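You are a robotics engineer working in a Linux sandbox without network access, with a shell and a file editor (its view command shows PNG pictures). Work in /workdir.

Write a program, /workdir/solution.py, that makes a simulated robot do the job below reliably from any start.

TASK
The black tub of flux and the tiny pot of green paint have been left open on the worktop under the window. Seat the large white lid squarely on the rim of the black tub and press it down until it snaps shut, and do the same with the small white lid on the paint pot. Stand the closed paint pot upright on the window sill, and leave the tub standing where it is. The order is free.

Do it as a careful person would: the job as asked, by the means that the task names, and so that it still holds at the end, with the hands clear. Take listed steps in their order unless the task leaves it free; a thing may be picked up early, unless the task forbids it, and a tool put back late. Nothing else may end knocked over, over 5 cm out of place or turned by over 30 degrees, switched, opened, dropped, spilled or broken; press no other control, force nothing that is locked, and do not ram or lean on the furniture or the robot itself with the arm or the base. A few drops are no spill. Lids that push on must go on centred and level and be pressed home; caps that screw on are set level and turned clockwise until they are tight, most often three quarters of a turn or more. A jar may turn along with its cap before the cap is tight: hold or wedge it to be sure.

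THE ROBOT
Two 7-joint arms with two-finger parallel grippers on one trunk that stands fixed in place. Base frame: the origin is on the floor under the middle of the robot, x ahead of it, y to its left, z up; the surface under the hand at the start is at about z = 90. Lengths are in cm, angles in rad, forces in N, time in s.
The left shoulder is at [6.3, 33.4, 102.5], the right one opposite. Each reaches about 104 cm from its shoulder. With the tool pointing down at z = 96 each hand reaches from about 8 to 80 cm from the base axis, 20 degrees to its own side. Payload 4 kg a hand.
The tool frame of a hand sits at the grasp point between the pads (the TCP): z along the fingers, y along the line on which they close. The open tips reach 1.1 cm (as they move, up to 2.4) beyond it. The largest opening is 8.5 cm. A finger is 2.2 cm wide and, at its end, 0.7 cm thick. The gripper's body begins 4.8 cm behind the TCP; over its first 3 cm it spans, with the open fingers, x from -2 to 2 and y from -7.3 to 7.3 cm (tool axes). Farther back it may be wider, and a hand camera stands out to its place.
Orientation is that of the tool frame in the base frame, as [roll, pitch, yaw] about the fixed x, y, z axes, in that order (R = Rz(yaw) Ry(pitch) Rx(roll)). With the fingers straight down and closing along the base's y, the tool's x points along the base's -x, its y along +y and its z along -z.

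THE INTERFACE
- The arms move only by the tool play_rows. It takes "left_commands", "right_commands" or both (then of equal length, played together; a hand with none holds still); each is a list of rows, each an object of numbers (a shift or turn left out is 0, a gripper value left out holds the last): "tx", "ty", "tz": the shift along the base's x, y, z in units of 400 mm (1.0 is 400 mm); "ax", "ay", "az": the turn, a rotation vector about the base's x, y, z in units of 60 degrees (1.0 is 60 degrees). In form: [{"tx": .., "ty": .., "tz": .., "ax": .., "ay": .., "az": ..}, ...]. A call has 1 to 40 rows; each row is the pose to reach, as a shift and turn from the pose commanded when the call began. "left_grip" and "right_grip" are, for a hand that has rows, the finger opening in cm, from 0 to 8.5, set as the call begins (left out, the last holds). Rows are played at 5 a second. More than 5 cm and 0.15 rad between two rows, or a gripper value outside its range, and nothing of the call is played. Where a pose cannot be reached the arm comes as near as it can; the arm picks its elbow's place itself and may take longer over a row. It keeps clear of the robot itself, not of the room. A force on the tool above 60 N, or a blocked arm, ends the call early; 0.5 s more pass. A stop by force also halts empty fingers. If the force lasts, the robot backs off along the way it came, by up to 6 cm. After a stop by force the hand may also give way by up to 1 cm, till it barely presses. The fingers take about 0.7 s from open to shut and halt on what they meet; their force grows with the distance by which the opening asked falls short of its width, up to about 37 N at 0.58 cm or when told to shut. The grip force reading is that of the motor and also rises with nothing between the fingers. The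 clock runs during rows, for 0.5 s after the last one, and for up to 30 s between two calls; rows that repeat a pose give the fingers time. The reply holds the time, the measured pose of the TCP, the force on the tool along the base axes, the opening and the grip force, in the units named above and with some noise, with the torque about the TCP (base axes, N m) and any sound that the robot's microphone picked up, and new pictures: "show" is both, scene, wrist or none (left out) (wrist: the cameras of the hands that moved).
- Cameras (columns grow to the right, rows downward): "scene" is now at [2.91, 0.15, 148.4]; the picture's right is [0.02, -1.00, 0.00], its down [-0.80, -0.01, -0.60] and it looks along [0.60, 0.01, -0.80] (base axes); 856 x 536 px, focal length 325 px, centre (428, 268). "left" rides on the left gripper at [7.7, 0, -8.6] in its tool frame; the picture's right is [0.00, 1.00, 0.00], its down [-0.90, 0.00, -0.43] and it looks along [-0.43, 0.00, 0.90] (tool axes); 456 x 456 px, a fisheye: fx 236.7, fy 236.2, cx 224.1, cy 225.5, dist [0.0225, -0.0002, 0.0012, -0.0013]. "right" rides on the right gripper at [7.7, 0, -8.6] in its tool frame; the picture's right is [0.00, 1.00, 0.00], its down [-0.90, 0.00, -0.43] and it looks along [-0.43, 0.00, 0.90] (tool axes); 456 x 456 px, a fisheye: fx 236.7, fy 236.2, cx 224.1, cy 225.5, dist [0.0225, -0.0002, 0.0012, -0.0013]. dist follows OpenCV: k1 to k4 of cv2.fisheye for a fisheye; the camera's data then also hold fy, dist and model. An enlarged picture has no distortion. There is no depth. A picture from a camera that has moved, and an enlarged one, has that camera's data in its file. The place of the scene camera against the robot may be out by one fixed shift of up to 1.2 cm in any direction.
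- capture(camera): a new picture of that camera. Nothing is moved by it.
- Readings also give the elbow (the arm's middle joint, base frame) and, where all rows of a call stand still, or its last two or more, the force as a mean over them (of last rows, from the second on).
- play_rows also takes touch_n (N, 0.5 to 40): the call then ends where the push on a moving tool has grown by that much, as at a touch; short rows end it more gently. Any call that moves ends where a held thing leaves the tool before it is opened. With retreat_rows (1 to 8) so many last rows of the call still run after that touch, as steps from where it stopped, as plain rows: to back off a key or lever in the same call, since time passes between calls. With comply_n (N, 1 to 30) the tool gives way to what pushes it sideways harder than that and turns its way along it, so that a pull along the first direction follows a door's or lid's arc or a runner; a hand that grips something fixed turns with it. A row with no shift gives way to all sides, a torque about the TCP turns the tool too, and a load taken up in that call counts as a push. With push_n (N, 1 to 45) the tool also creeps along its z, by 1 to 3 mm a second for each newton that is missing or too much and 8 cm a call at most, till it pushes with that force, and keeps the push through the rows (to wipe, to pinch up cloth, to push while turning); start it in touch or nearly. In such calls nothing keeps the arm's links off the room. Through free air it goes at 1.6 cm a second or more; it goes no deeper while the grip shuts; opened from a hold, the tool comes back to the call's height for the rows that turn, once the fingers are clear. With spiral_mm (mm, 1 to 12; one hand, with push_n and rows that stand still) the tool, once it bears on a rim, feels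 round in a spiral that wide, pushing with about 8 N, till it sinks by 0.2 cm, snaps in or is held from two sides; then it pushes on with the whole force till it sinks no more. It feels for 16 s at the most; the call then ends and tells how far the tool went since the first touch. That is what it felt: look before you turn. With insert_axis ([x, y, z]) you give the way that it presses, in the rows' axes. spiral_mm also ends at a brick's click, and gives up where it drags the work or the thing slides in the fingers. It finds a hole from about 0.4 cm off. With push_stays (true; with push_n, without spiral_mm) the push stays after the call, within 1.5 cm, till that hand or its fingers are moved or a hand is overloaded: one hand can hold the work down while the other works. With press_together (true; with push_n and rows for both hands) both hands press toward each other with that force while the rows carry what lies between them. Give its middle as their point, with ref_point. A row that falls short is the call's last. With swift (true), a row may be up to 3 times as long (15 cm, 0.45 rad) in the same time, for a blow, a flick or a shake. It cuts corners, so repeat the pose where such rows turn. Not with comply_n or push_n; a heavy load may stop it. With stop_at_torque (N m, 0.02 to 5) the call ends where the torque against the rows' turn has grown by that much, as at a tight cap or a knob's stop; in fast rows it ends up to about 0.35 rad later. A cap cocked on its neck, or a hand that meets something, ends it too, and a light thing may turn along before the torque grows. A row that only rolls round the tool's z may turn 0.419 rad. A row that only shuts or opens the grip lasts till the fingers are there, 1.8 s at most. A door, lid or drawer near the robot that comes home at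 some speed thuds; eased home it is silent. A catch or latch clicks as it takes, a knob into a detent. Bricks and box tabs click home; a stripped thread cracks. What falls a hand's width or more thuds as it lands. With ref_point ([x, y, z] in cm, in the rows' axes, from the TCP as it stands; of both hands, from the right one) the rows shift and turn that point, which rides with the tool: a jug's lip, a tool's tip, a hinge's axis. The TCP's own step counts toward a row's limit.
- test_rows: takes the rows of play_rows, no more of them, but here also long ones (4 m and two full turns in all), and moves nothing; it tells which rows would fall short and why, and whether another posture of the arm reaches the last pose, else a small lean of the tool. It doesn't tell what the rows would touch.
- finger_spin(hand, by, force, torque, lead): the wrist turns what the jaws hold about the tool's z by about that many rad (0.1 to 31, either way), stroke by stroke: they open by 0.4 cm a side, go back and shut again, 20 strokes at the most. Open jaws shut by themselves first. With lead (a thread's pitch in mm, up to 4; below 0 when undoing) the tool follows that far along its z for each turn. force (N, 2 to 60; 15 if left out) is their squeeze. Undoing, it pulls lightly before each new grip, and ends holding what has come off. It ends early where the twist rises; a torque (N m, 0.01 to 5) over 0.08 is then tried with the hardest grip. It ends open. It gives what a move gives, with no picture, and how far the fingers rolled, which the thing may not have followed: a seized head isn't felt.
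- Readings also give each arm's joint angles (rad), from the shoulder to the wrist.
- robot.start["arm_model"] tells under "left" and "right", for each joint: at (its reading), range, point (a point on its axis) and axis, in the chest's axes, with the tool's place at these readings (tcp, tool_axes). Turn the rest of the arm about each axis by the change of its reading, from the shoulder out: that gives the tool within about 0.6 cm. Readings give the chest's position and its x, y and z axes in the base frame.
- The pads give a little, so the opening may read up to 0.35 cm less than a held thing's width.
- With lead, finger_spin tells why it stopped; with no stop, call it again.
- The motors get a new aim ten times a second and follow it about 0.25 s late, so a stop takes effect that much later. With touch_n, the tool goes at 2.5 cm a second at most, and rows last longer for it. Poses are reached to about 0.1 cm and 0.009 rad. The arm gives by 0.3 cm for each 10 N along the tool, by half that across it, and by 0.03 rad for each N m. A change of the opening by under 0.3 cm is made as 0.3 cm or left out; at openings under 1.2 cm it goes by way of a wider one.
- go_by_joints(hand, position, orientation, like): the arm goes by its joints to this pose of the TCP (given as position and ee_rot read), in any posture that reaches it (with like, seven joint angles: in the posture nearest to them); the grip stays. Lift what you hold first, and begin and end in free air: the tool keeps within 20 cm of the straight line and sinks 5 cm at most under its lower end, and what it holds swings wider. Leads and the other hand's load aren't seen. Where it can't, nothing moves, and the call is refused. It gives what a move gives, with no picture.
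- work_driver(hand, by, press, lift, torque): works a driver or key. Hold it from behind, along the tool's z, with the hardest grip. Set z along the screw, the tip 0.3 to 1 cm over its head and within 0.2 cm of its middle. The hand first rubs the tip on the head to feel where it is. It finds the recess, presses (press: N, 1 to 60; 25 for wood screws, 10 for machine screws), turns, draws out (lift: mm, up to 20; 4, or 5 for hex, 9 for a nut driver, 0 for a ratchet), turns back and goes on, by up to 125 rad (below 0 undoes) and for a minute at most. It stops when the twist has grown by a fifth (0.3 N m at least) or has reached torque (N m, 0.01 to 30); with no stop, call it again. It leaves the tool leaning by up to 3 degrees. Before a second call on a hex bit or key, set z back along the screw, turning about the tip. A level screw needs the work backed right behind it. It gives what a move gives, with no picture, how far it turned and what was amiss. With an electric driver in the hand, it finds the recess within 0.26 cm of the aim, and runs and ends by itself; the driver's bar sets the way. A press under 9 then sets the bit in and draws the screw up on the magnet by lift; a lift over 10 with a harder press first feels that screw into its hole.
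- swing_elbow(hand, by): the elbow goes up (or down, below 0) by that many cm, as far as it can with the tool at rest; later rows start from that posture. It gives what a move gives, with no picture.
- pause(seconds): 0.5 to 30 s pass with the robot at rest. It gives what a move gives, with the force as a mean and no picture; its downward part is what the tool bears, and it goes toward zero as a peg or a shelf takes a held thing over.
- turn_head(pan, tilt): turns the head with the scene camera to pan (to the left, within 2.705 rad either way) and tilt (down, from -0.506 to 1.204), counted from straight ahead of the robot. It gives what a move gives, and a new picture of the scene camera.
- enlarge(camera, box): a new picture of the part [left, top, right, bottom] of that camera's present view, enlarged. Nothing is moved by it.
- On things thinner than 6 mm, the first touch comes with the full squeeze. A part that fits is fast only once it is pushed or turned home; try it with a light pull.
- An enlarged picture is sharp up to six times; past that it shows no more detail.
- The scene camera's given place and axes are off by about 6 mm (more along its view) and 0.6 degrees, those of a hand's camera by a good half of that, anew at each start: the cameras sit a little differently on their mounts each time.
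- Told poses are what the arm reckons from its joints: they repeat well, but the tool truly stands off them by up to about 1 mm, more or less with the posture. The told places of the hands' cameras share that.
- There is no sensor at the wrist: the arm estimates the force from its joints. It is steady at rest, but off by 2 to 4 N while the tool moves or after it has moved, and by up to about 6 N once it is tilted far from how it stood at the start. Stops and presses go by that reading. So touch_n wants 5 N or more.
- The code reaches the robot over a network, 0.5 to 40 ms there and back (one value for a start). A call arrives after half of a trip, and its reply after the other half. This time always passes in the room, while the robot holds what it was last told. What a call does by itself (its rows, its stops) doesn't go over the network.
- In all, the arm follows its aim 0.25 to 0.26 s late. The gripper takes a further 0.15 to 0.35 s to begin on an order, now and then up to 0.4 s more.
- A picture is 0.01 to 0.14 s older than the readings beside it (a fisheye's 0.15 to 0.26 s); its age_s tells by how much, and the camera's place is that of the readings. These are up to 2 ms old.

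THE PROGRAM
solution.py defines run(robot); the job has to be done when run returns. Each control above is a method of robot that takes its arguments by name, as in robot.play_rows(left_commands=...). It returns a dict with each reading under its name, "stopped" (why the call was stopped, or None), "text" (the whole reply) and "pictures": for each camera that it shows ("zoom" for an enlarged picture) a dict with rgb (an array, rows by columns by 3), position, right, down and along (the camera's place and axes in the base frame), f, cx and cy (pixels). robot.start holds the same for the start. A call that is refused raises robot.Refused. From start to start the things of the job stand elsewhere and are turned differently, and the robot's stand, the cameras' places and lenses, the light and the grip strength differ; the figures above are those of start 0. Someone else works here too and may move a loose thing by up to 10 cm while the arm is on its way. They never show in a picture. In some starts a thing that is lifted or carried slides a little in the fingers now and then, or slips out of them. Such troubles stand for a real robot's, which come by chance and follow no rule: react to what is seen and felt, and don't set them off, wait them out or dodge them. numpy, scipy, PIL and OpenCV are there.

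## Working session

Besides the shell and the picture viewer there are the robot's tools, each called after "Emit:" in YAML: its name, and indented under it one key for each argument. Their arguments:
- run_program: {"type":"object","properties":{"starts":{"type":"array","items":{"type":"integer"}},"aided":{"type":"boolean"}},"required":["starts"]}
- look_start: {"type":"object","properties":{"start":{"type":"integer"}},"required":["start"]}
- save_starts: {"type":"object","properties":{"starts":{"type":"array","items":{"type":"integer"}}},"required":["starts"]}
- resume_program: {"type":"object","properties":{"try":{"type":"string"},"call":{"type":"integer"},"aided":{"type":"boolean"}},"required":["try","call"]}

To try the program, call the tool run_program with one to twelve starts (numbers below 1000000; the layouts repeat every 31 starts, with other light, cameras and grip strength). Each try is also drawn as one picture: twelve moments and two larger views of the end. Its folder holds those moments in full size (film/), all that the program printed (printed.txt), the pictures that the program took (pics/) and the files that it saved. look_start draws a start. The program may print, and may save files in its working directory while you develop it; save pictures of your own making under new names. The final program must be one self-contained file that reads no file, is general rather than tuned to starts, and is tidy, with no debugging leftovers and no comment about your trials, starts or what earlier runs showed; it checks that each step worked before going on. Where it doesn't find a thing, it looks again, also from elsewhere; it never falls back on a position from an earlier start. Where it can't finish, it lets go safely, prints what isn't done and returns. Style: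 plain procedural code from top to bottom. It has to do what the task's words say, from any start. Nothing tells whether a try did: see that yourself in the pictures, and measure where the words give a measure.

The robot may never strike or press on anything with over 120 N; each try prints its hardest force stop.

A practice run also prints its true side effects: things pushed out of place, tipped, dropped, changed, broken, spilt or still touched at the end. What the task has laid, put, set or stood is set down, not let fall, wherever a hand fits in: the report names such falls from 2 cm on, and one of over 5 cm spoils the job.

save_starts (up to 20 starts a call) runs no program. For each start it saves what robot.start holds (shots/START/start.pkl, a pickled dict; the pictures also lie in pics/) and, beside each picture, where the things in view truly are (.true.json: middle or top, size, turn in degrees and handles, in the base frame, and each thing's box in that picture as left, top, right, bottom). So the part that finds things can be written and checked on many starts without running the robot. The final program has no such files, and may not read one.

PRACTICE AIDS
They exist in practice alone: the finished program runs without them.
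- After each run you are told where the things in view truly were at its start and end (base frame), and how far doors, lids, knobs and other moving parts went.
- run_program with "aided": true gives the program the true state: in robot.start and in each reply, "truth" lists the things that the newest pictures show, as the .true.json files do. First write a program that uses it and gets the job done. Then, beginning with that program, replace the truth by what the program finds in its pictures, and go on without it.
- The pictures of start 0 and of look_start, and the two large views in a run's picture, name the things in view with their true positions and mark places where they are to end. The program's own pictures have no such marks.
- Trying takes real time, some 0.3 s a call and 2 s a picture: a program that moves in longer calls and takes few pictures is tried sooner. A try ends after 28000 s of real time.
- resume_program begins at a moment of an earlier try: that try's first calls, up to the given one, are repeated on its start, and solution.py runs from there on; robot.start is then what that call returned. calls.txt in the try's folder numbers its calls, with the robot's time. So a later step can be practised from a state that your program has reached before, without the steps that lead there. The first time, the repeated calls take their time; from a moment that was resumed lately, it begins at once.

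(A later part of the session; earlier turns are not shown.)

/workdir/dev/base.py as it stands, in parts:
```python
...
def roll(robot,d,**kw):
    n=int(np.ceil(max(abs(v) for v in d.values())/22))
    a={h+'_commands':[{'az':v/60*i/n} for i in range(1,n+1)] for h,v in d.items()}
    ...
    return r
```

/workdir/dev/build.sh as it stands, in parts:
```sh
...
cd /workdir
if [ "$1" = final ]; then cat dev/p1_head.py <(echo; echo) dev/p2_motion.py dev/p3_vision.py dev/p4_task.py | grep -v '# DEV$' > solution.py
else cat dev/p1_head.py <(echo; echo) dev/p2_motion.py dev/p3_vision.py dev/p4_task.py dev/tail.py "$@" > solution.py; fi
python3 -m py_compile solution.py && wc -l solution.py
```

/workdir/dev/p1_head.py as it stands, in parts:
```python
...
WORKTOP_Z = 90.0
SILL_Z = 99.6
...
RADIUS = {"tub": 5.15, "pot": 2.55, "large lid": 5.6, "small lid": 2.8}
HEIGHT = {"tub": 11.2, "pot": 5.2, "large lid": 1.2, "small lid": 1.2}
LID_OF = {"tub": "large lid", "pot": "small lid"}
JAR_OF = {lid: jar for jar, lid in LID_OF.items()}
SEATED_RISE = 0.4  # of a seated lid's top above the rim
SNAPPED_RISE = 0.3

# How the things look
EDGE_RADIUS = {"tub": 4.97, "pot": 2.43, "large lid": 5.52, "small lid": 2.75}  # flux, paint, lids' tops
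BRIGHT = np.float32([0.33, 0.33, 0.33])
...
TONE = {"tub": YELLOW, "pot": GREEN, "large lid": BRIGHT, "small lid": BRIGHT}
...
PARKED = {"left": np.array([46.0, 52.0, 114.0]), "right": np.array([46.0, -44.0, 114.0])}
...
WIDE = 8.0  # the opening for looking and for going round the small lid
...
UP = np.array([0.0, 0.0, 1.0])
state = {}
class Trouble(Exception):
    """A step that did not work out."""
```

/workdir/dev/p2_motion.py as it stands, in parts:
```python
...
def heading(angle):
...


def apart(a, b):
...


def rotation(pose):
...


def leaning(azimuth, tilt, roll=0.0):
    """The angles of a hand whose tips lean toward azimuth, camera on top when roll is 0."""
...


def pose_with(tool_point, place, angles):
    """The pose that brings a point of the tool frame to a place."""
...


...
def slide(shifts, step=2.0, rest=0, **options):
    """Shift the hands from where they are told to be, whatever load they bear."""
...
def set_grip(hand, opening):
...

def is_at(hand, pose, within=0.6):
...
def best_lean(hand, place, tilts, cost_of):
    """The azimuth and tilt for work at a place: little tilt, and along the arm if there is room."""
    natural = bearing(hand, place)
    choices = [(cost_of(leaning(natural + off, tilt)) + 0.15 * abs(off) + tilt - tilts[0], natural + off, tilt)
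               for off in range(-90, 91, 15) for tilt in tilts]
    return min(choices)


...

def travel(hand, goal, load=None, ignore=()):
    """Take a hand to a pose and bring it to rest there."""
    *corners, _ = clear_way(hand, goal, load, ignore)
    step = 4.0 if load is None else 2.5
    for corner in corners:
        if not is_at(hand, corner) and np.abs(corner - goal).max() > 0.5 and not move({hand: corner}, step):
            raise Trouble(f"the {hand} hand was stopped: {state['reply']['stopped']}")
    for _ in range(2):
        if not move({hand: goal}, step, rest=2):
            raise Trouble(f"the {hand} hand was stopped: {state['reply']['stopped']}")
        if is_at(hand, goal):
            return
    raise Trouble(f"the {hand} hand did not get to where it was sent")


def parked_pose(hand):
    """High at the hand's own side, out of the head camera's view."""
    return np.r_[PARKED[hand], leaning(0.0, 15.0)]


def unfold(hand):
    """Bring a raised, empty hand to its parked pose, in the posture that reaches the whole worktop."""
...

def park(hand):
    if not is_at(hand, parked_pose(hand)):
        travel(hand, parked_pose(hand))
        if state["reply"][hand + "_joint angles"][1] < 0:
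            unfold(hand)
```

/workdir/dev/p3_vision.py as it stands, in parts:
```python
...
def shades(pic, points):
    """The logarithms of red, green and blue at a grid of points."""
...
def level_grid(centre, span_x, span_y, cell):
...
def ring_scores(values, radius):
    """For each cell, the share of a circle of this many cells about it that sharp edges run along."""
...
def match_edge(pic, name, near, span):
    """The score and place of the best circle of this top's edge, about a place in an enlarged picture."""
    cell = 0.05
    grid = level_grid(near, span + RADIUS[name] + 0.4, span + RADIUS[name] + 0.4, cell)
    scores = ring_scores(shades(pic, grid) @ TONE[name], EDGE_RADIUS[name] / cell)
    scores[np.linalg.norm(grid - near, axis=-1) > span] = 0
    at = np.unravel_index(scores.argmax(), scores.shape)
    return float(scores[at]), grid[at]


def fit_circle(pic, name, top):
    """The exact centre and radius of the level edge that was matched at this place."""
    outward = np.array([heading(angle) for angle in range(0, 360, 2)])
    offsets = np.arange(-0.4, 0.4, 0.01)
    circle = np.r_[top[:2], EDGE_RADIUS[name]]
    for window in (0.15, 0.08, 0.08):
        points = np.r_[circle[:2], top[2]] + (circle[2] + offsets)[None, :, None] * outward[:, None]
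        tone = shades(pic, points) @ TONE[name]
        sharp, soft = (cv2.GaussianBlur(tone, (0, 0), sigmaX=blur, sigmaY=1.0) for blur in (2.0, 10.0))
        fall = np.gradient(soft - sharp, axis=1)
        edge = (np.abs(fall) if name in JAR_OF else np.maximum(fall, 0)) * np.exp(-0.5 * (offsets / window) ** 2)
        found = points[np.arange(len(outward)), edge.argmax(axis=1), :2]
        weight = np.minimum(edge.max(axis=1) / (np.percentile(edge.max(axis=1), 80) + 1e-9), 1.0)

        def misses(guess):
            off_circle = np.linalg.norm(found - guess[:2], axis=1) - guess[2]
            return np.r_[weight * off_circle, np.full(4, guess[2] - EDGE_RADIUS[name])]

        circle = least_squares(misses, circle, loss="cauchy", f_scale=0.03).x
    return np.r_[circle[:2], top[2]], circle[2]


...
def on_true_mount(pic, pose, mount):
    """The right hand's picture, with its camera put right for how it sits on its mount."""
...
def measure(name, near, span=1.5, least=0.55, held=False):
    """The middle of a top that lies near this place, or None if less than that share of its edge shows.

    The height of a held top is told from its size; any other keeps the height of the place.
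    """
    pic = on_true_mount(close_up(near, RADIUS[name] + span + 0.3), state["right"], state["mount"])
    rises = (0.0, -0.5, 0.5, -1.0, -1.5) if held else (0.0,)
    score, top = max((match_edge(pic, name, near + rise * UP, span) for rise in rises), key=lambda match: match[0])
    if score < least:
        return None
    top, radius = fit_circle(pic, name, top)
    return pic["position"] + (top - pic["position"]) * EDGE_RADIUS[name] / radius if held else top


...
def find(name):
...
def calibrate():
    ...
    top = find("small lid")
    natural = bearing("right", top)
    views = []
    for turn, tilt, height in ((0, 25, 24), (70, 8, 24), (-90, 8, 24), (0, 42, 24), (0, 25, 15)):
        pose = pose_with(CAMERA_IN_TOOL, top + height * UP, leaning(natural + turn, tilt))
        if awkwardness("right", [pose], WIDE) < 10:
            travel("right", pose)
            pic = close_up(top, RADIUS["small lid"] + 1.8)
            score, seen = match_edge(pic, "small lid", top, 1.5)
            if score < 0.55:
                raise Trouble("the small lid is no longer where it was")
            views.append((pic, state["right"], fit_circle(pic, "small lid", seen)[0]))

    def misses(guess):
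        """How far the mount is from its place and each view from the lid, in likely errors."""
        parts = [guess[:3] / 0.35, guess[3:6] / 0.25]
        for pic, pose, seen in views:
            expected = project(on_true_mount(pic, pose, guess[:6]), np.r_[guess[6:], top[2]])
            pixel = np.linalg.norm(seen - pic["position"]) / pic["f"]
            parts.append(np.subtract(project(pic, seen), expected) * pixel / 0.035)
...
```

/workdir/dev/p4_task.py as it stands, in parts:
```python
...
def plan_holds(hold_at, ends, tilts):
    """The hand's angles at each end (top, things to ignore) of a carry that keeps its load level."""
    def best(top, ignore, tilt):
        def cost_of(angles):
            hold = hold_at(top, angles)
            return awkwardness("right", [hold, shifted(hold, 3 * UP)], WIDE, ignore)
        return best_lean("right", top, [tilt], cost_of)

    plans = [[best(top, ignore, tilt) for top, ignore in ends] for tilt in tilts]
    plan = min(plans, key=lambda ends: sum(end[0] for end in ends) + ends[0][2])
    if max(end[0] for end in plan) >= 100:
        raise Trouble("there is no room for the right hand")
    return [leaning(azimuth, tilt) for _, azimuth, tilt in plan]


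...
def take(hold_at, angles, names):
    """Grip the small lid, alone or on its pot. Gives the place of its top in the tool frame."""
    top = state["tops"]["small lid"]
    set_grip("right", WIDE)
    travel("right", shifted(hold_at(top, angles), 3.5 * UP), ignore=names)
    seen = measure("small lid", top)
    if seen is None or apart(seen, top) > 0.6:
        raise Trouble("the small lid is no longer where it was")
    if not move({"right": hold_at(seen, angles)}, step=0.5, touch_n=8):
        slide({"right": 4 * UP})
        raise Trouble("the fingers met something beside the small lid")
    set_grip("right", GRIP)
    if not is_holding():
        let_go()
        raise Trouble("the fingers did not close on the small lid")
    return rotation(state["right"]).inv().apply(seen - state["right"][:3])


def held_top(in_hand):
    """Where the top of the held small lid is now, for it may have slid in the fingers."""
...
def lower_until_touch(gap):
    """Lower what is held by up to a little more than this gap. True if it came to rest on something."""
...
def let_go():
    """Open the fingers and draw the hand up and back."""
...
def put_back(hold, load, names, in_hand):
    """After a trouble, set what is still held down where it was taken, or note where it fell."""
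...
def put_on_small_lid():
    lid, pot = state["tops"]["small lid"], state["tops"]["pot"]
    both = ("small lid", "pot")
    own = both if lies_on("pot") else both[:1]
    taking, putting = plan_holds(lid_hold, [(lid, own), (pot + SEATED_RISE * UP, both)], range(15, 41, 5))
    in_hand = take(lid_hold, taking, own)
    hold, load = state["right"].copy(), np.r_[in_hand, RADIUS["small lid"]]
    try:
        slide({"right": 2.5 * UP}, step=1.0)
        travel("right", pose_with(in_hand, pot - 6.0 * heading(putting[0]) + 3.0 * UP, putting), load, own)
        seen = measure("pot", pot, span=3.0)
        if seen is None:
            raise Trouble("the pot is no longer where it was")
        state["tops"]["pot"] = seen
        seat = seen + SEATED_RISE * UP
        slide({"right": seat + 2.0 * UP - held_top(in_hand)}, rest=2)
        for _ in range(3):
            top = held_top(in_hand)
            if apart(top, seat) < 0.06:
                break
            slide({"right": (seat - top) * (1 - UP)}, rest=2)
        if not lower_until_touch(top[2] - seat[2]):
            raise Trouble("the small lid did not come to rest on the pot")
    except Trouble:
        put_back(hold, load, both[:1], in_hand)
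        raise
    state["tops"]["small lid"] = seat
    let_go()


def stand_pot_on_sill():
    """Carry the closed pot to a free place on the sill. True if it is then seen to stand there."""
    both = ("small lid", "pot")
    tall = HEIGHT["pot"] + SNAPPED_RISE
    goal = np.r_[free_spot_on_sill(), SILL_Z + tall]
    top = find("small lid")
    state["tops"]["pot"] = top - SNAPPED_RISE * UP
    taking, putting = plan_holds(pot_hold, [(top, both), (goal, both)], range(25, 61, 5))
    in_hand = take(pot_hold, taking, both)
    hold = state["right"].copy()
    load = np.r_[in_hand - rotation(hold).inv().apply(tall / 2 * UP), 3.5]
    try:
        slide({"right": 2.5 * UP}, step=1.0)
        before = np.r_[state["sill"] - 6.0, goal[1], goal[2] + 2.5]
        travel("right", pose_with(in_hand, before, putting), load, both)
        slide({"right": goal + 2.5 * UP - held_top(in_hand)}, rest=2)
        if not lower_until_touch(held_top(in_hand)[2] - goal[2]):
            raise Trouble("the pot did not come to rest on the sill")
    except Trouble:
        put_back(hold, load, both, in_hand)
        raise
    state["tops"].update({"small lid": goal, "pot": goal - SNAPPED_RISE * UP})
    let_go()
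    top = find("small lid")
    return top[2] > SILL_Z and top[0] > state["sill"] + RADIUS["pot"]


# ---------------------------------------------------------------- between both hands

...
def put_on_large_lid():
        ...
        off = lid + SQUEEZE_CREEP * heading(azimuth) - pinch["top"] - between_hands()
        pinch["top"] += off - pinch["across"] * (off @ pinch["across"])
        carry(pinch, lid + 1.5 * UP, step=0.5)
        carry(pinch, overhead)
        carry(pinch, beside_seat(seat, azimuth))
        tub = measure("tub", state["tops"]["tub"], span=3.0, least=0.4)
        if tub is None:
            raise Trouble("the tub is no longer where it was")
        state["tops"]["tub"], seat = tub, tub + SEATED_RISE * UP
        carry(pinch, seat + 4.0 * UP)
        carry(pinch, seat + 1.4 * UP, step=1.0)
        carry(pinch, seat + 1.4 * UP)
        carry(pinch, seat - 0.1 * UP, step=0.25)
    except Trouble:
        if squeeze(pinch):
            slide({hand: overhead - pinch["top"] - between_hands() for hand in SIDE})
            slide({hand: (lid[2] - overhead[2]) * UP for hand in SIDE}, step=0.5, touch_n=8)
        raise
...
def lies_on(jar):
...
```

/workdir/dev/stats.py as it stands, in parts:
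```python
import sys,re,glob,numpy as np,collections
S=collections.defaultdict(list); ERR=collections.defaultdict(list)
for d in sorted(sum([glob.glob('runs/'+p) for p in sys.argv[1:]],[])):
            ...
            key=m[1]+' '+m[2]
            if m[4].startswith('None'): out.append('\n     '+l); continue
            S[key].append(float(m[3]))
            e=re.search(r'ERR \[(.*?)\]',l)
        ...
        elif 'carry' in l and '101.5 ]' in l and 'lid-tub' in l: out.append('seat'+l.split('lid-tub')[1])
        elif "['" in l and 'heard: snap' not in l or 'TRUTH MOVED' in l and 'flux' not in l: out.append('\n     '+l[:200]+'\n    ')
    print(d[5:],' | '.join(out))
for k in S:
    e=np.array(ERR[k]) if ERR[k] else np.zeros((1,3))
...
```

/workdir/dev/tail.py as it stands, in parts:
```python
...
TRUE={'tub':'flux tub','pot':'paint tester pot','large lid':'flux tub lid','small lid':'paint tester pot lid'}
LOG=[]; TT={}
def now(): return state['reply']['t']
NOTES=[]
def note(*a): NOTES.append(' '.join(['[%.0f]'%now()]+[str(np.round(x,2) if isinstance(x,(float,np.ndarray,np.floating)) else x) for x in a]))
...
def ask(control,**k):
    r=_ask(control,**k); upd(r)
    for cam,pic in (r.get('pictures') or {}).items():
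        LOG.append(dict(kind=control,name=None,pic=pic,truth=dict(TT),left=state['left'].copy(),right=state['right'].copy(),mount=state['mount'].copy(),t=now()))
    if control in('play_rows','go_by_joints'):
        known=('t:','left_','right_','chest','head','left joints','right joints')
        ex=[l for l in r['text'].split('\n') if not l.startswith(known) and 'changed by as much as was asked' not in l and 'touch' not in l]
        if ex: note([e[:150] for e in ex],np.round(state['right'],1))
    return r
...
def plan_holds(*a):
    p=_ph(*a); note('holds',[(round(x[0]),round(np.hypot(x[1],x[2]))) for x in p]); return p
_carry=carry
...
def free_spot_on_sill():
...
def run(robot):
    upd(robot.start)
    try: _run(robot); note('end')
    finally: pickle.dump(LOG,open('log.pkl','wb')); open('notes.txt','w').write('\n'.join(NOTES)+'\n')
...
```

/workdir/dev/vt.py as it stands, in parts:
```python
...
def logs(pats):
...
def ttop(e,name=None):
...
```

```bash
cd /workdir; cat > dev/t8.py <<'EOF'
from vt import *
import collections
def fit2(pic,name,top,sector=None,R=None,mode='abs'):
    R=R or EDGE_RADIUS[name]
    outward=np.array([heading(a) for a in range(0,360,2)])
    to_cam=(pic['position']-top); obl=np.hypot(*to_cam[:2])/to_cam[2]
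    if sector is not None and name in JAR_OF:
        keep=(outward[:,:2]@to_cam[:2]-R)/to_cam[2]<sector
    else: keep=np.ones(len(outward),bool)
    offsets=np.arange(-0.4,0.4,0.01)
    circle=np.r_[top[:2],R]
    for window in (0.15,0.08,0.08):
        points=np.r_[circle[:2],top[2]]+(circle[2]+offsets)[None,:,None]*outward[:,None]
        tone=shades(pic,points)@TONE[name]
        sharp,soft=(cv2.GaussianBlur(tone,(0,0),sigmaX=b,sigmaY=1.0) for b in (2.0,10.0))
        fall=np.gradient(soft-sharp,axis=1)
        edge=(np.abs(fall) if name in JAR_OF else np.maximum(fall,0))*np.exp(-0.5*(offsets/window)**2)
        found=points[np.arange(len(outward)),edge.argmax(axis=1),:2]
        weight=np.minimum(edge.max(axis=1)/(np.percentile(edge.max(axis=1),80)+1e-9),1.0)*keep
        def misses(g): return np.r_[weight*(np.linalg.norm(found-g[:2],axis=1)-g[2]),np.full(4,g[2]-R)]
        circle=least_squares(misses,circle,loss='cauchy',f_scale=0.03).x
    return np.r_[circle[:2],top[2]],circle[2],keep.mean()
if __name__=='__main__':
  res=collections.defaultdict(list)
  for run,L in logs(['020_*','021_*']):
    pot=None
    for e in L:
        if e['name']=='pot' and e['kind']=='zoom' and e.get('seen') is not None: pot=e; perr=e['seen']-ttop(e)
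        if e['name']=='small lid' and e['kind']=='zoom' and e.get('seen') is not None: take=e
        if e['kind']=='held' and e.get('seen') is not None and 97<e['seen'][2]<99:
            pic=on_true_mount(e['pic'],e['right'],e['mount']); t=ttop(e)
            az=heading(e['right'][3]); fr=lambda v:np.array([v@az,v@np.cross(UP,az),v[2]])
            res['now'].append(fr(e['seen']-t-perr)); res['expected'].append(fr(e['near']-t-perr)); res['pot'].append(fr(perr))
            res['now-exp'].append(fr(e['seen']-e['near']))
            for sector in (-0.1,-0.2,-0.3):
                top,r,k=fit2(pic,'small lid',e['seen'],sector)
                s=pic['position']+(top-pic['position'])*EDGE_RADIUS['small lid']/r
                res['sec%.1f'%sector].append(fr(s-t-perr)); res['sec%.1f-exp'%sector].append(fr(s-e['near'])); res['keep%.1f'%sector].append([k,r,0])
  for k,v in res.items():
    v=np.array(v); print('%-14s'%k,len(v),'mean',v.mean(0).round(3),'std',v.std(0).round(3),'max',abs(v).max(0).round(2))
EOF
cd dev; python3 t8.py
```

```text
now            63 mean [-0.003  0.01  -0.023] std [0.069 0.053 0.12 ] max [0.14 0.15 0.27]
expected       63 mean [ 0.009 -0.003 -0.001] std [0.047 0.059 0.035] max [0.12 0.13 0.09]
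pot            63 mean [ 0.011 -0.005  0.   ] std [0.061 0.053 0.   ] max [0.11 0.12 0.  ]
now-exp        63 mean [-0.012  0.013 -0.021] std [0.066 0.062 0.123] max [0.12 0.18 0.25]
sec-0.1        63 mean [ 0.004  0.013 -0.015] std [0.055 0.054 0.079] max [0.17 0.16 0.19]
sec-0.1-exp    63 mean [-0.005  0.016 -0.014] std [0.058 0.062 0.072] max [0.18 0.19 0.16]
keep-0.1       63 mean [0.609 2.752 0.   ] std [0.026 0.02  0.   ] max [0.71 2.79 0.  ]
sec-0.2        63 mean [0.015 0.013 0.   ] std [0.062 0.054 0.083] max [0.18 0.16 0.18]
sec-0.2-exp    63 mean [0.006 0.016 0.001] std [0.059 0.061 0.077] max [0.16 0.19 0.16]
keep-0.2       63 mean [0.528 2.755 0.   ] std [0.009 0.021 0.   ] max [0.55 2.8  0.  ]
sec-0.3        63 mean [0.024 0.012 0.014] std [0.056 0.054 0.085] max [0.15 0.16 0.19]
sec-0.3-exp    63 mean [0.015 0.014 0.015] std [0.061 0.061 0.077] max [0.16 0.19 0.17]
keep-0.3       63 mean [0.447 2.759 0.   ] std [0.018 0.019 0.   ] max [0.47 2.79 0.  ]
```

```bash
cd /workdir/dev; cat > t9.py <<'EOF'
from t8 import *
res=collections.defaultdict(list)
for run,L in logs(['020_*','021_*']):
    for e in L:
        if e['name']=='pot' and e['kind']=='zoom' and e.get('seen') is not None: perr=e['seen']-ttop(e)
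        if e['name'] in JAR_OF and e.get('seen') is not None and e['mount'].any():
            pic=on_true_mount(e['pic'],e['right'],e['mount']); t=ttop(e)
            d=pic['position']-t
            kind=e['name']+' '+e['kind']+(' top' if np.hypot(*d[:2])<3 and d[2]>17 else ' obl')+(' %.0f'%t[2] if e['kind']!='held' else ' hi' if t[2]>100 else '')
            az=heading(e['right'][3]); fr=lambda v:np.array([v@az,v@np.cross(UP,az),v[2]])
            for sector in (None,0.05,0.0,-0.05,-0.1):
                top,r,k=fit2(pic,e['name'],e['seen'],sector)
                s=pic['position']+(top-pic['position'])*EDGE_RADIUS['small lid']/r if e['kind']=='held' else top
                res[kind,str(sector)].append(np.r_[fr(s-t-perr),k,r])
for k,v in sorted(res.items()):
    v=np.array(v); print('%-26s %5s'%k,len(v),'mean',v.mean(0).round(3),'std',v.std(0).round(3)[[0,1,2,4]])
EOF
python3 t9.py
```

```text
large lid part obl 91      -0.05 24 mean [ 0.075 -0.018  0.     0.587  5.511] std [0.07  0.076 0.    0.025]
large lid part obl 91       -0.1 24 mean [ 0.074 -0.018  0.     0.574  5.511] std [0.071 0.075 0.    0.023]
large lid part obl 91        0.0 24 mean [ 0.077 -0.018  0.     0.601  5.511] std [0.069 0.073 0.    0.022]
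large lid part obl 91       0.05 24 mean [ 0.079 -0.018  0.     0.616  5.51 ] std [0.068 0.072 0.    0.021]
large lid part obl 91       None 24 mean [ 0.093 -0.008  0.     1.     5.499] std [0.065 0.078 0.    0.022]
large lid zoom obl 102     -0.05 2 mean [-5.000e-03 -8.000e-03  0.000e+00  9.690e-01  5.518e+00] std [0.025 0.053 0.    0.008]
large lid zoom obl 102      -0.1 2 mean [-2.000e-03 -1.000e-02  0.000e+00  8.000e-01  5.516e+00] std [0.024 0.054 0.    0.007]
large lid zoom obl 102       0.0 2 mean [-0.006 -0.008  0.     1.     5.519] std [0.025 0.053 0.    0.007]
large lid zoom obl 102      0.05 2 mean [-0.006 -0.008  0.     1.     5.519] std [0.025 0.053 0.    0.007]
large lid zoom obl 102      None 2 mean [-0.006 -0.008  0.     1.     5.519] std [0.025 0.053 0.    0.007]
large lid zoom top 102     -0.05 22 mean [ 0.019 -0.013  0.     1.     5.517] std [0.051 0.045 0.    0.021]
large lid zoom top 102      -0.1 22 mean [ 0.019 -0.013  0.     1.     5.517] std [0.051 0.045 0.    0.021]
large lid zoom top 102       0.0 22 mean [ 0.019 -0.013  0.     1.     5.517] std [0.051 0.045 0.    0.021]
large lid zoom top 102      0.05 22 mean [ 0.019 -0.013  0.     1.     5.517] std [0.051 0.045 0.    0.021]
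large lid zoom top 102      None 22 mean [ 0.019 -0.013  0.     1.     5.517] std [0.051 0.045 0.    0.021]
large lid zoom top 91      -0.05 24 mean [-0.006 -0.     0.     1.     5.52 ] std [0.04  0.044 0.    0.014]
large lid zoom top 91       -0.1 24 mean [-0.006 -0.     0.     1.     5.52 ] std [0.04  0.044 0.    0.014]
large lid zoom top 91        0.0 24 mean [-0.006 -0.     0.     1.     5.52 ] std [0.04  0.044 0.    0.014]
large lid zoom top 91       0.05 24 mean [-0.006 -0.     0.     1.     5.52 ] std [0.04  0.044 0.    0.014]
large lid zoom top 91       None 24 mean [-0.006 -0.     0.     1.     5.52 ] std [0.04  0.044 0.    0.014]
small lid held obl         -0.05 63 mean [0.022 0.012 0.011 0.655 2.758] std [0.055 0.054 0.074 0.021]
small lid held obl          -0.1 63 mean [ 0.004  0.013 -0.015  0.609  2.752] std [0.055 0.054 0.079 0.02 ]
small lid held obl           0.0 63 mean [0.034 0.012 0.026 0.707 2.761] std [0.05  0.054 0.066 0.02 ]
small lid held obl          0.05 63 mean [0.034 0.012 0.026 0.754 2.761] std [0.048 0.054 0.067 0.02 ]
small lid held obl          None 63 mean [ 0.007  0.011 -0.008  1.     2.753] std [0.067 0.054 0.115 0.009]
small lid held obl hi      -0.05 48 mean [-0.003 -0.006  0.031  0.982  2.75 ] std [0.048 0.045 0.069 0.001]
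small lid held obl hi       -0.1 48 mean [-0.003 -0.006  0.031  0.958  2.751] std [0.048 0.046 0.068 0.001]
small lid held obl hi        0.0 48 mean [-0.003 -0.006  0.03   1.     2.75 ] std [0.047 0.045 0.069 0.001]
small lid held obl hi       0.05 48 mean [-0.003 -0.006  0.03   1.     2.75 ] std [0.047 0.045 0.069 0.001]
small lid held obl hi       None 48 mean [-0.003 -0.006  0.03   1.     2.75 ] std [0.047 0.045 0.069 0.001]
small lid zoom obl 105     -0.05 18 mean [-0.036  0.003 -0.     0.643  2.746] std [0.046 0.056 0.    0.019]
small lid zoom obl 105      -0.1 18 mean [-0.037  0.007 -0.     0.567  2.747] std [0.041 0.057 0.    0.021]
small lid zoom obl 105       0.0 18 mean [-0.029  0.003 -0.     0.734  2.742] std [0.045 0.058 0.    0.018]
small lid zoom obl 105      0.05 18 mean [-0.017  0.    -0.     0.857  2.735] std [0.044 0.056 0.    0.015]
small lid zoom obl 105      None 18 mean [-0.012  0.003 -0.     1.     2.731] std [0.044 0.059 0.    0.015]
small lid zoom obl 91      -0.05 28 mean [0.045 0.026 0.    0.648 2.761] std [0.042 0.044 0.    0.008]
small lid zoom obl 91       -0.1 28 mean [0.043 0.027 0.    0.589 2.76 ] std [0.043 0.044 0.    0.008]
small lid zoom obl 91        0.0 28 mean [0.044 0.025 0.    0.72  2.761] std [0.041 0.044 0.    0.009]
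small lid zoom obl 91       0.05 28 mean [0.035 0.023 0.    0.787 2.758] std [0.042 0.044 0.    0.009]
small lid zoom obl 91       None 28 mean [0.02  0.022 0.    1.    2.75 ] std [0.047 0.044 0.    0.01 ]
small lid zoom obl 96      -0.05 24 mean [-2.00e-03  2.00e-03  1.00e-01  9.78e-01  2.74e+00] std [0.047 0.044 0.    0.015]
small lid zoom obl 96       -0.1 24 mean [-2.000e-03  3.000e-03  1.000e-01  9.290e-01  2.741e+00] std [0.047 0.044 0.    0.015]
small lid zoom obl 96        0.0 24 mean [-3.00e-03  2.00e-03  1.00e-01  1.00e+00  2.74e+00] std [0.047 0.044 0.    0.015]
small lid zoom obl 96       0.05 24 mean [-3.00e-03  2.00e-03  1.00e-01  1.00e+00  2.74e+00] std [0.047 0.044 0.    0.015]
small lid zoom obl 96       None 24 mean [-3.00e-03  2.00e-03  1.00e-01  1.00e+00  2.74e+00] std [0.047 0.044 0.    0.015]
small lid zoom top 105     -0.05 6 mean [-0.02   0.024 -0.     0.882  2.756] std [0.053 0.046 0.    0.024]
small lid zoom top 105      -0.1 6 mean [-0.027  0.028 -0.     0.659  2.76 ] std [0.06  0.045 0.    0.017]
small lid zoom top 105       0.0 6 mean [-0.01   0.023 -0.     0.975  2.75 ] std [0.052 0.046 0.    0.018]
small lid zoom top 105      0.05 6 mean [-0.01   0.023 -0.     1.     2.75 ] std [0.052 0.047 0.    0.018]
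small lid zoom top 105      None 6 mean [-0.01   0.023 -0.     1.     2.75 ] std [0.052 0.047 0.    0.018]
small lid zoom top 91      -0.05 28 mean [-0.079  0.003  0.     1.     2.768] std [0.204 0.21  0.    0.009]
small lid zoom top 91       -0.1 28 mean [-0.081  0.003  0.     0.942  2.765] std [0.205 0.21  0.    0.013]
small lid zoom top 91        0.0 28 mean [-0.079  0.003  0.     1.     2.768] std [0.204 0.21  0.    0.009]
small lid zoom top 91       0.05 28 mean [-0.079  0.003  0.     1.     2.768] std [0.204 0.21  0.    0.009]
small lid zoom top 91       None 28 mean [-0.079  0.003  0.     1.     2.768] std [0.204 0.21  0.    0.009]
small lid zoom top 96      -0.05 48 mean [-6.000e-03  1.000e-03  5.000e-02  1.000e+00  2.753e+00] std [0.044 0.045 0.05  0.02 ]
small lid zoom top 96       -0.1 48 mean [-6.000e-03  1.000e-03  5.000e-02  1.000e+00  2.753e+00] std [0.044 0.045 0.05  0.02 ]
small lid zoom top 96        0.0 48 mean [-6.000e-03  1.000e-03  5.000e-02  1.000e+00  2.753e+00] std [0.044 0.045 0.05  0.02 ]
small lid zoom top 96       0.05 48 mean [-6.000e-03  1.000e-03  5.000e-02  1.000e+00  2.753e+00] std [0.044 0.045 0.05  0.02 ]
small lid zoom top 96       None 48 mean [-6.000e-03  1.000e-03  5.000e-02  1.000e+00  2.753e+00] std [0.044 0.045 0.05  0.02 ]
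```

```bash
cd /workdir; cat > dev/t10.py <<'EOF'
import sys,re,glob,numpy as np
rows=[]
for d in sorted(sum([glob.glob('runs/'+p) for p in sys.argv[1:]],[])):
    c=[]; lid=None
    for l in open(d+'/notes.txt'):
        if 'pinch plan' in l: p=re.findall(r'-?\d[\d.]*',l.replace('np.float64',''))[1:]; az,tilt=float(p[1]),float(p[2]); c=[]
        vec=lambda key:np.array([float(x) for x in re.search(key+r' \[(.*?)\]',l)[1].split()])
        if "measure large lid {'span" in l and 'ERR' in l and not c: lid=vec('ERR')
        if "measure tub {'span': 3" in l and 'ERR' in l: tub=vec('ERR')
        if 'true-believed' in l:
            a=np.radians(az); fr=lambda v:np.array([v[0]*np.cos(a)+v[1]*np.sin(a),-v[0]*np.sin(a)+v[1]*np.cos(a)])
            c.append(fr(vec('true-believed')))
            if len(c)==3: rows.append(np.r_[tilt,az,c[0][0]+fr(lid)[0],c[1][0]+fr(lid)[0],c[1][1],fr(tub),fr(c[1][:1].repeat(2)*0+0)[:0],c[1]+fr(tub),int(l.split()[-1])])
rows=np.array(sorted(rows,key=lambda r:r[0])); np.set_printoptions(suppress=True,linewidth=150,precision=2)
print('tilt az creep0 creep1 across | tub err | total along, across, lidtilt'); print(rows); print(rows.mean(0),rows.std(0))
EOF
python3 dev/t10.py '020_*' '021_*'
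```

```text
tilt az creep0 creep1 across | tub err | total along, across, lidtilt
[[ 20.     0.    -0.04  -0.03  -0.02   0.04   0.05   0.01   0.03   0.  ]
 [ 20.     0.     0.01  -0.02   0.01   0.1   -0.04   0.03  -0.03   0.  ]
 [ 20.    30.    -0.16  -0.13   0.    -0.01   0.05  -0.16   0.06   0.  ]
 [ 20.    10.    -0.07   0.01  -0.08  -0.01  -0.08   0.09  -0.16   0.  ]
 [ 20.     0.    -0.06   0.01   0.06  -0.    -0.04  -0.01   0.02   0.  ]
 [ 20.     0.    -0.06  -0.05  -0.03  -0.07  -0.03   0.02  -0.06   0.  ]
 [ 20.     0.    -0.03   0.03   0.02   0.04  -0.06  -0.02  -0.04   0.  ]
 [ 25.    10.     0.09   0.13   0.    -0.02  -0.06   0.19  -0.05   2.  ]
 [ 25.    10.    -0.02   0.11  -0.05  -0.02  -0.03   0.13  -0.07   0.  ]
 [ 25.     0.    -0.01   0.01  -0.05   0.06  -0.02   0.03  -0.07   0.  ]
 [ 25.   -10.    -0.01  -0.03   0.04   0.03   0.12   0.     0.15   0.  ]
 [ 30.     0.    -0.12  -0.05   0.14   0.25  -0.08   0.19   0.06   0.  ]
 [ 30.    10.     0.1    0.14  -0.01   0.01  -0.02   0.09  -0.04   1.  ]
 [ 30.     0.     0.11   0.1    0.04   0.04   0.01   0.11   0.05   0.  ]
 [ 30.   -10.     0.05   0.07   0.1    0.05   0.01   0.05   0.11   0.  ]
 [ 30.    10.    -0.02  -0.01  -0.06  -0.02   0.14   0.02   0.09   0.  ]
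 [ 30.     0.     0.01   0.02  -0.05   0.04  -0.06   0.02  -0.11   0.  ]
 [ 35.     0.    -0.02   0.     0.01   0.    -0.15   0.    -0.14   0.  ]
 [ 35.     0.    -0.07   0.01   0.03  -0.04  -0.17  -0.01  -0.14   0.  ]
 [ 40.    20.    -0.13  -0.1    0.14   0.09  -0.07  -0.13   0.07   0.  ]
 [ 40.   -10.    -0.    -0.     0.02   0.12  -0.02   0.03  -0.     0.  ]
 [ 40.     0.     0.1    0.05  -0.05  -0.11  -0.02   0.    -0.07   1.  ]
 [ 45.     0.    -0.03   0.    -0.02   0.03   0.02  -0.06   0.     0.  ]
 [ 45.    20.    -0.08   0.03  -0.01   0.02   0.     0.04  -0.     0.  ]]
[29.17  3.75 -0.02  0.01  0.01  0.03 -0.02  0.03 -0.01  0.17] [8.12 9.49 0.07 0.06 0.06 0.07 0.07 0.08 0.08 0.47]
```

```bash
cd /workdir; python3 - <<'EOF'
def sub(path,*pairs):
    s=open(path).read()
    for a,b in pairs:
        assert s.count(a)==1,(path,a,s.count(a))
        s=s.replace(a,b)
    open(path,'w').write(s)
sub('dev/p1_head.py',('"small lid": 2.75}','"small lid": 2.76}'))
sub('dev/p3_vision.py',
('''    """The score and place of the best circle of this top's edge, about a place in an enlarged picture."""
    cell = 0.05
    grid = level_grid(near, span + RADIUS[name] + 0.4, span + RADIUS[name] + 0.4, cell)
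    scores = ring_scores(shades(pic, grid) @ TONE[name], EDGE_RADIUS[name] / cell)
    scores[np.linalg.norm(grid - near, axis=-1) > span] = 0
    at = np.unravel_index(scores.argmax(), scores.shape)
    return float(scores[at]), grid[at]
''','''    """The score, place and radius of the best circle for a top's edge, about a place in an enlarged picture."""
    cell = 0.05
    grid = level_grid(near, span + 1.2 * RADIUS[name], span + 1.2 * RADIUS[name], cell)
    tone = shades(pic, grid) @ TONE[name]
    radii = np.arange(0.91, 1.09, 0.04 / EDGE_RADIUS[name]) * EDGE_RADIUS[name]
    scores = np.array([ring_scores(tone, radius / cell) for radius in radii])
    scores[:, np.linalg.norm(grid - near, axis=-1) > span] = 0
    at = np.unravel_index(scores.argmax(), scores.shape)
    return float(scores[at]), grid[at[1:]], radii[at[0]]
'''),
('''def fit_circle(pic, name, top):''','''def fit_circle(pic, name, top, radius):'''),
('''    circle = np.r_[top[:2], EDGE_RADIUS[name]]
''','''    skirt_shows = (outward @ (pic["position"] - top) > radius) & (name in JAR_OF)
    outward = np.roll(outward, -int(skirt_shows.argmax()), axis=0)
    circle = np.r_[top[:2], radius]
'''.replace("    outward = np.roll(outward, -int(skirt_shows.argmax()), axis=0)\n","")),
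('''+ 1e-9), 1.0)

        def misses(guess):
            off_circle = np.linalg.norm(found - guess[:2], axis=1) - guess[2]
            return np.r_[weight * off_circle, np.full(4, guess[2] - EDGE_RADIUS[name])]
''','''+ 1e-9), 1.0)

        def misses(guess):
            off_circle = np.linalg.norm(found - guess[:2], axis=1) - guess[2]
            return np.r_[(weight * off_circle)[~skirt_shows], np.full(4, guess[2] - radius)]
'''),
('''    rises = (0.0, -0.5, 0.5, -1.0, -1.5) if held else (0.0,)
    score, top = max((match_edge(pic, name, near + rise * UP, span) for rise in rises), key=lambda match: match[0])
    if score < least:
        return None
    top, radius = fit_circle(pic, name, top)
''','''    score, top, radius = match_edge(pic, name, near, span)
    if score < least:
        return None
    top, radius = fit_circle(pic, name, top, radius)
'''),
('''            score, seen = match_edge(pic, "small lid", top, 1.5)
''','''            score, *circle = match_edge(pic, "small lid", top, 1.5)
'''),
('fit_circle(pic, "small lid", seen)[0]','fit_circle(pic, "small lid", *circle)[0]'),
)
EOF
cat > dev/t11.py <<'EOF'
from vt import *
import collections,time
res=collections.defaultdict(list); T=collections.defaultdict(list)
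for run,L in logs(sys.argv[1:]):
    perr=None
    for e in L:
        if e['kind'] not in('zoom','held','part'): continue
        pic=on_true_mount(e['pic'],e['right'],e['mount']); t=ttop(e); name=e['name']
        d=pic['position']-e['near']
        kind=name+' '+e['kind']+(' top' if np.hypot(*d[:2])<3 and d[2]>12 else ' obl')+('' if e['mount'].any() else ' UNCAL')
        t0=time.time()
        score,top,r=match_edge(pic,name,e['near'],3.0 if 'obl' in kind and name in LID_OF else 1.5)
        top,r=fit_circle(pic,name,top,r); T[kind].append(time.time()-t0)
        s=pic['position']+(top-pic['position'])*EDGE_RADIUS[name]/r if e['kind']=='held' else top
        az=heading(e['right'][3]); fr=lambda v:np.array([v@az,v@np.cross(UP,az),v[2]])
        res[kind].append(np.r_[fr(s-t) if t is not None else [np.nan]*3,score,r/EDGE_RADIUS[name]])
np.set_printoptions(suppress=True,linewidth=170)
for k,v in sorted(res.items()):
    v=np.array(v); print('%-26s'%k,len(v),'mean',np.nanmean(v[:,:3],0).round(3),'std',np.nanstd(v[:,:3],0).round(3),'max',np.nanmax(abs(v[:,:2])).round(2),'score min %.2f'%v[:,3].min(),'r %.3f %.3f'%(v[:,4].min(),v[:,4].max()),'t %.2f'%np.mean(T[k]))
EOF
cd dev; python3 t11.py '020_*' '021_*' '022_*'
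```

```text
large lid part obl         36 mean [0.09  0.014 0.   ] std [0.094 0.187 0.   ] max 0.38 score min 0.35 r 0.940 1.072 t 0.54
large lid zoom obl         3 mean [0.051 0.003 0.   ] std [0.031 0.067 0.   ] max 0.08 score min 0.98 r 0.998 1.003 t 0.51
large lid zoom top         68 mean [ 0.015 -0.017  0.   ] std [0.068 0.059 0.   ] max 0.14 score min 0.87 r 0.992 1.019 t 0.55
pot zoom obl               3 mean [-0.018  0.019  0.   ] std [0.012 0.006 0.   ] max 0.03 score min 0.92 r 0.996 1.000 t 0.10
pot zoom top               73 mean [ 0.003 -0.016  0.   ] std [0.059 0.062 0.   ] max 0.13 score min 0.88 r 0.991 1.011 t 0.09
pot zoom top UNCAL         40 mean [ 0.071 -0.033  0.   ] std [0.217 0.259 0.   ] max 0.53 score min 0.85 r 0.956 1.066 t 0.09
small lid held obl         159 mean [ 0.014  0.001 -0.023] std [0.071 0.073 0.072] max 0.18 score min 0.81 r 0.978 1.011 t 0.12
small lid held obl UNCAL   11 mean [nan nan nan] std [nan nan nan] max nan score min 0.90 r 1.048 1.110 t 0.12
small lid held top         5 mean [-0.041 -0.065 -0.062] std [0.004 0.006 0.024] max 0.07 score min 0.93 r 0.998 1.001 t 0.10
small lid zoom obl         62 mean [0.033 0.    0.   ] std [0.059 0.072 0.   ] max 0.18 score min 0.82 r 0.978 1.009 t 0.11
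small lid zoom obl UNCAL   3 mean [nan nan nan] std [nan nan nan] max nan score min 0.84 r 1.054 1.071 t 0.13
small lid zoom top         167 mean [ 0.007 -0.006  0.044] std [0.056 0.062 0.05 ] max 0.16 score min 0.85 r 0.975 1.010 t 0.11
small lid zoom top UNCAL   43 mean [ 0.059 -0.026  0.   ] std [0.233 0.271 0.   ] max 0.58 score min 0.87 r 0.965 1.078 t 0.12
tub part obl               36 mean [0.026 0.022 0.   ] std [0.069 0.069 0.   ] max 0.24 score min 0.63 r 0.991 1.011 t 0.52
tub zoom obl               3 mean [ 0.046 -0.001  0.   ] std [0.03  0.046 0.   ] max 0.08 score min 0.92 r 0.998 1.002 t 0.51
tub zoom obl UNCAL         4 mean [0.098 0.149 0.   ] std [0.087 0.29  0.   ] max 0.54 score min 0.92 r 0.982 1.024 t 0.51
tub zoom top               32 mean [0.005 0.002 0.   ] std [0.06  0.069 0.   ] max 0.17 score min 0.95 r 0.994 1.007 t 0.46
tub zoom top UNCAL         70 mean [ 0.06  -0.066  0.   ] std [0.224 0.251 0.   ] max 0.52 score min 0.94 r 0.951 1.056 t 0.44/workdir/dev/t11.py:19: RuntimeWarning: Mean of empty slice
  v=np.array(v); print('%-26s'%k,len(v),'mean',np.nanmean(v[:,:3],0).round(3),'std',np.nanstd(v[:,:3],0).round(3),'max',np.nanmax(abs(v[:,:2])).round(2),'score min %.2f'%v[:,3].min(),'r %.3f %.3f'%(v[:,4].min(),v[:,4].max()),'t %.2f'%np.mean(T[k]))
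numpy/lib/_nanfunctions_impl.py:2015: RuntimeWarning: Degrees of freedom <= 0 for slice.
  var = nanvar(a, axis=axis, dtype=dtype, out=out, ddof=ddof,
/workdir/dev/t11.py:19: RuntimeWarning: All-NaN slice encountered
  v=np.array(v); print('%-26s'%k,len(v),'mean',np.nanmean(v[:,:3],0).round(3),'std',np.nanstd(v[:,:3],0).round(3),'max',np.nanmax(abs(v[:,:2])).round(2),'score min %.2f'%v[:,3].min(),'r %.3f %.3f'%(v[:,4].min(),v[:,4].max()),'t %.2f'%np.mean(T[k]))
```

```bash
cd /workdir; cat > dev/sub.py <<'EOF'
def sub(path,*pairs):
    s=open(path).read()
    for a,b in pairs:
        assert s.count(a)==1,(path,a,s.count(a))
        s=s.replace(a,b)
    open(path,'w').write(s)
EOF
PYTHONPATH=dev python3 - <<'EOF'
from sub import sub
sub('dev/p2_motion.py',
('for off in range(-90, 91, 15) for tilt in tilts]','for off in range(-100, 101, 10) for tilt in tilts]'),
('''def travel(hand, goal, load=None, ignore=()):
    """Take a hand to a pose and bring it to rest there."""
''','''def approach(hand, goal, load=None, ignore=()):
    """Take a hand by a clear way toward a pose and bring it to rest. True if it got there."""
'''),
('''        if is_at(hand, goal):
            return
    raise Trouble(f"the {hand} hand did not get to where it was sent")
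''','''        if is_at(hand, goal):
            return True
    return False


def travel(hand, goal, load=None, ignore=()):
    if not approach(hand, goal, load, ignore):
        raise Trouble(f"the {hand} hand did not get to where it was sent")
'''),
('''def park(hand):
    if not is_at(hand, parked_pose(hand)):
        travel(hand, parked_pose(hand))
        if state["reply"][hand + "_joint angles"][1] < 0:
            unfold(hand)''','''def is_wound_up(hand):
    """Whether the shoulder has drifted out of the posture that unfold gives."""
    joints = state["reply"][hand + "_joint angles"]
    return joints[1] < -0.3 or abs(joints[2]) > 1.4


def park(hand):
    there = is_at(hand, parked_pose(hand)) or approach(hand, parked_pose(hand))
    if not there and state[hand][2] < PARKED[hand][2] - 3.0:
        raise Trouble(f"the {hand} hand cannot be raised")
    if not there or is_wound_up(hand):
        unfold(hand)'''))
sub('dev/p3_vision.py',
('''    set_grip("right", WIDE)
    travel("right", pose_with(target''','''    if is_wound_up("right"):
        park("right")
    set_grip("right", WIDE)
    travel("right", pose_with(target'''))
sub('dev/p4_task.py',
('''    """The hand's angles at each end (top, things to ignore) of a carry that keeps its load level."""''',
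 '''    """The hand's angles at each end (top, things to ignore) of a carry that keeps its load level, or None."""'''),
('''    plan = min(plans, key=lambda ends: sum(end[0] for end in ends) + ends[0][2])
    if max(end[0] for end in plan) >= 100:
        raise Trouble("there is no room for the right hand")
    return [leaning(azimuth, tilt) for _, azimuth, tilt in plan]
''','''    plans = [plan for plan in plans if max(cost for cost, _, _ in plan) < 100]
    if not plans:
        return None
    plan = min(plans, key=lambda plan: sum(cost + tilt / 2 for cost, _, tilt in plan))
    return [leaning(azimuth, tilt) for _, azimuth, tilt in plan]
'''),
('''    taking, putting = plan_holds(lid_hold, [(lid, own), (pot + SEATED_RISE * UP, both)], range(15, 41, 5))
''','''    plan = plan_holds(lid_hold, [(lid, own), (pot + SEATED_RISE * UP, both)], range(15, 41, 5))
    if plan is None:
        raise Trouble("there is no room for the right hand at the small lid and the pot")
    taking, putting = plan
'''))
s=open('dev/p4_task.py').read()
a=s.index('def stand_pot_on_sill'); b=s.index('# ---------------------------------------------------------------- between both')
s=s[:a]+'''def carry_pot(goal, tilts):
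    """Stand the closed pot with its top at a place. False if no hold suits both ends of the way."""
    both = ("small lid", "pot")
    plan = plan_holds(pot_hold, [(state["tops"]["small lid"], both), (goal, both)], tilts)
    if plan is None:
        return False
    taking, putting = plan
    in_hand = take(pot_hold, taking, both)
    hold = state["right"].copy()
    load = np.r_[in_hand - rotation(hold).inv().apply(CLOSED_POT_HEIGHT / 2 * UP), 3.5]
    try:
        slide({"right": 2.5 * UP}, step=1.0)
        before = np.r_[min(goal[0], state["sill"] - 6.0), goal[1], goal[2] + 2.5]
        travel("right", pose_with(in_hand, before, putting), load, both)
        slide({"right": goal + 2.5 * UP - held_top(in_hand)}, rest=2)
        if not lower_until_touch(held_top(in_hand)[2] - goal[2]):
            raise Trouble("the pot did not come to rest")
    except Trouble:
        put_back(hold, load, both, in_hand)
        raise
    state["tops"].update({"small lid": goal, "pot": goal - SNAPPED_RISE * UP})
    let_go()
    return True


def roomy_spot_on_worktop():
    """The place in front of the sill, on the right hand's side, that is farthest from the other things."""
    others = [state["tops"][name] for name in ("tub", "large lid") if name in state["tops"]]
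    return max(([state["sill"] - 15.0, y] for y in range(-36, -5, 3)),
               key=lambda place: min(apart(place, other) for other in others))


def stand_pot_on_sill():
    """Carry the pot to the sill, by way of a roomier place if need be. True once it is seen to stand there."""
    goal = np.r_[free_spot_on_sill(), SILL_Z + CLOSED_POT_HEIGHT]
    state["tops"]["pot"] = find("small lid") - SNAPPED_RISE * UP
    if not (carry_pot(goal, range(25, 61, 5))
            or carry_pot(np.r_[roomy_spot_on_worktop(), WORKTOP_Z + CLOSED_POT_HEIGHT], range(5, 61, 5))):
        raise Trouble("there is no room for the right hand at the pot")
    top = find("small lid")
    return top[2] > SILL_Z and top[0] > state["sill"] + RADIUS["pot"]


'''+s[b:]
open('dev/p4_task.py','w').write(s)
sub('dev/p4_task.py',('''        state["tops"]["tub"], seat = tub, tub + SEATED_RISE * UP
''','''        if apart(tub, seat) < 0.3 and not lies_on("tub"):
            tub = (tub + state["tops"]["tub"]) / 2
        state["tops"]["tub"], seat = tub, tub + SEATED_RISE * UP
'''))
sub('dev/p1_head.py',('SNAPPED_RISE = 0.3\n','SNAPPED_RISE = 0.3\nCLOSED_POT_HEIGHT = HEIGHT["pot"] + SNAPPED_RISE\n'))
sub('dev/tail.py',("note('holds',[(round(x[0]),round(np.hypot(x[1],x[2]))) for x in p])","note('holds',p and [(round(x[0]),round(np.hypot(x[1],x[2]))) for x in p])"),
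("    if control in('play_rows','go_by_joints'):\n","    if control=='go_by_joints' and now()>12: note('UNFOLD',k['hand'],state['reply'][k['hand']+'_joint angles'])\n    if control in('play_rows','go_by_joints'):\n        if now()>12: JO.append(r['left_joint angles']+r['right_joint angles'])\n"),
("LOG=[]; TT={}","LOG=[]; TT={}; JO=[]"),
("note('end')","note('joints',np.min(JO,0),np.max(JO,0))"),
("NOTES=[]","NOTES=[]; np.set_printoptions(linewidth=250,suppress=True)"))
sub('dev/stats.py',("""elif "['" in l and""","""elif 'out of reach' in l: out+=['REACH'] if out[-1:]!=['REACH'] else []
        elif 'UNFOLD' in l: out.append('UNFOLD')
        elif 'holds None' in l: out.append('NOHOLD')
        elif 'left the tool' in l: out.append('SLIP'+l.split()[0])
        elif '] joints' in l: J.append([float(x) for x in re.findall(r'-?\\d[\\d.]*',l)[1:]])
        elif "['" in l and"""),("S=collections","J=[]; S=collections"),
("for k in S:","np.set_printoptions(linewidth=200)\nif J: print('joints min',np.min(J,0)[:14]); print('joints max',np.max(J,0)[14:])\nfor k in S:"),
("out.append('\\n     '+l); continue","out.append('MISS %s %s'%(m[1],m[3])); continue"))
EOF
cat > dev/plansim.py <<'EOF'
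# offline check that the plans exist on the known layouts and on shifted ones
from vt import *
import json,re,time,collections
exec(open('/workdir/dev/p4_task.py').read())
lay=[]
for d in sorted(glob.glob('/workdir/runs/02[0-2]_start*')):
    pass
for s in range(31):
    f=glob.glob(f'/workdir/shots/{s}/pics/*scene*.true.json')
    print(s,f); break
EOF
ls shots | head -40 | tr '\n' ' '; ls shots/0 shots/0/pics; head -c 600 shots/0/pics/*scene*.true.json
```

```text
0 1 10 11 12 13 14 15 16 17 18 19 2 20 21 22 23 24 25 26 27 28 29 3 30 4 5 6 7 8 9 shots/0:
pics
start.pkl

shots/0/pics:
000_left.json
000_left.png
000_left.true.json
000_right.json
000_right.png
000_right.true.json
000_scene.json
000_scene.png
000_scene.true.json
{"time_s": 0.0, "things": [{"name": "flux tub", "centre": [41.7, -14.1, 95.6], "size": [10.4, 10.2, 11.2], "yaw": 125.0, "tilt": 0, "foot_top_z": [90.0, 101.2], "box": [469, 242, 528, 313]}, {"name": "paint tester pot", "centre": [66.9, -28.5, 92.6], "size": [5.1, 5.1, 5.2], "yaw": 8.0, "tilt": 0, "foot_top_z": [90.0, 95.2], "box": [524, 192, 551, 221]}, {"name": "garden window sill", "top": [83.0, -7.5, 99.6], "size": [110.0, 12.0], "yaw": -90.0}, {"name": "flux tub lid", "centre": [46.0, 15.0, 90.6], "size": [11.4, 11.1, 1.2], "yaw": -90.0, "tilt": 0, "foot_top_z": [90.0, 91.2], "box": [333,
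```

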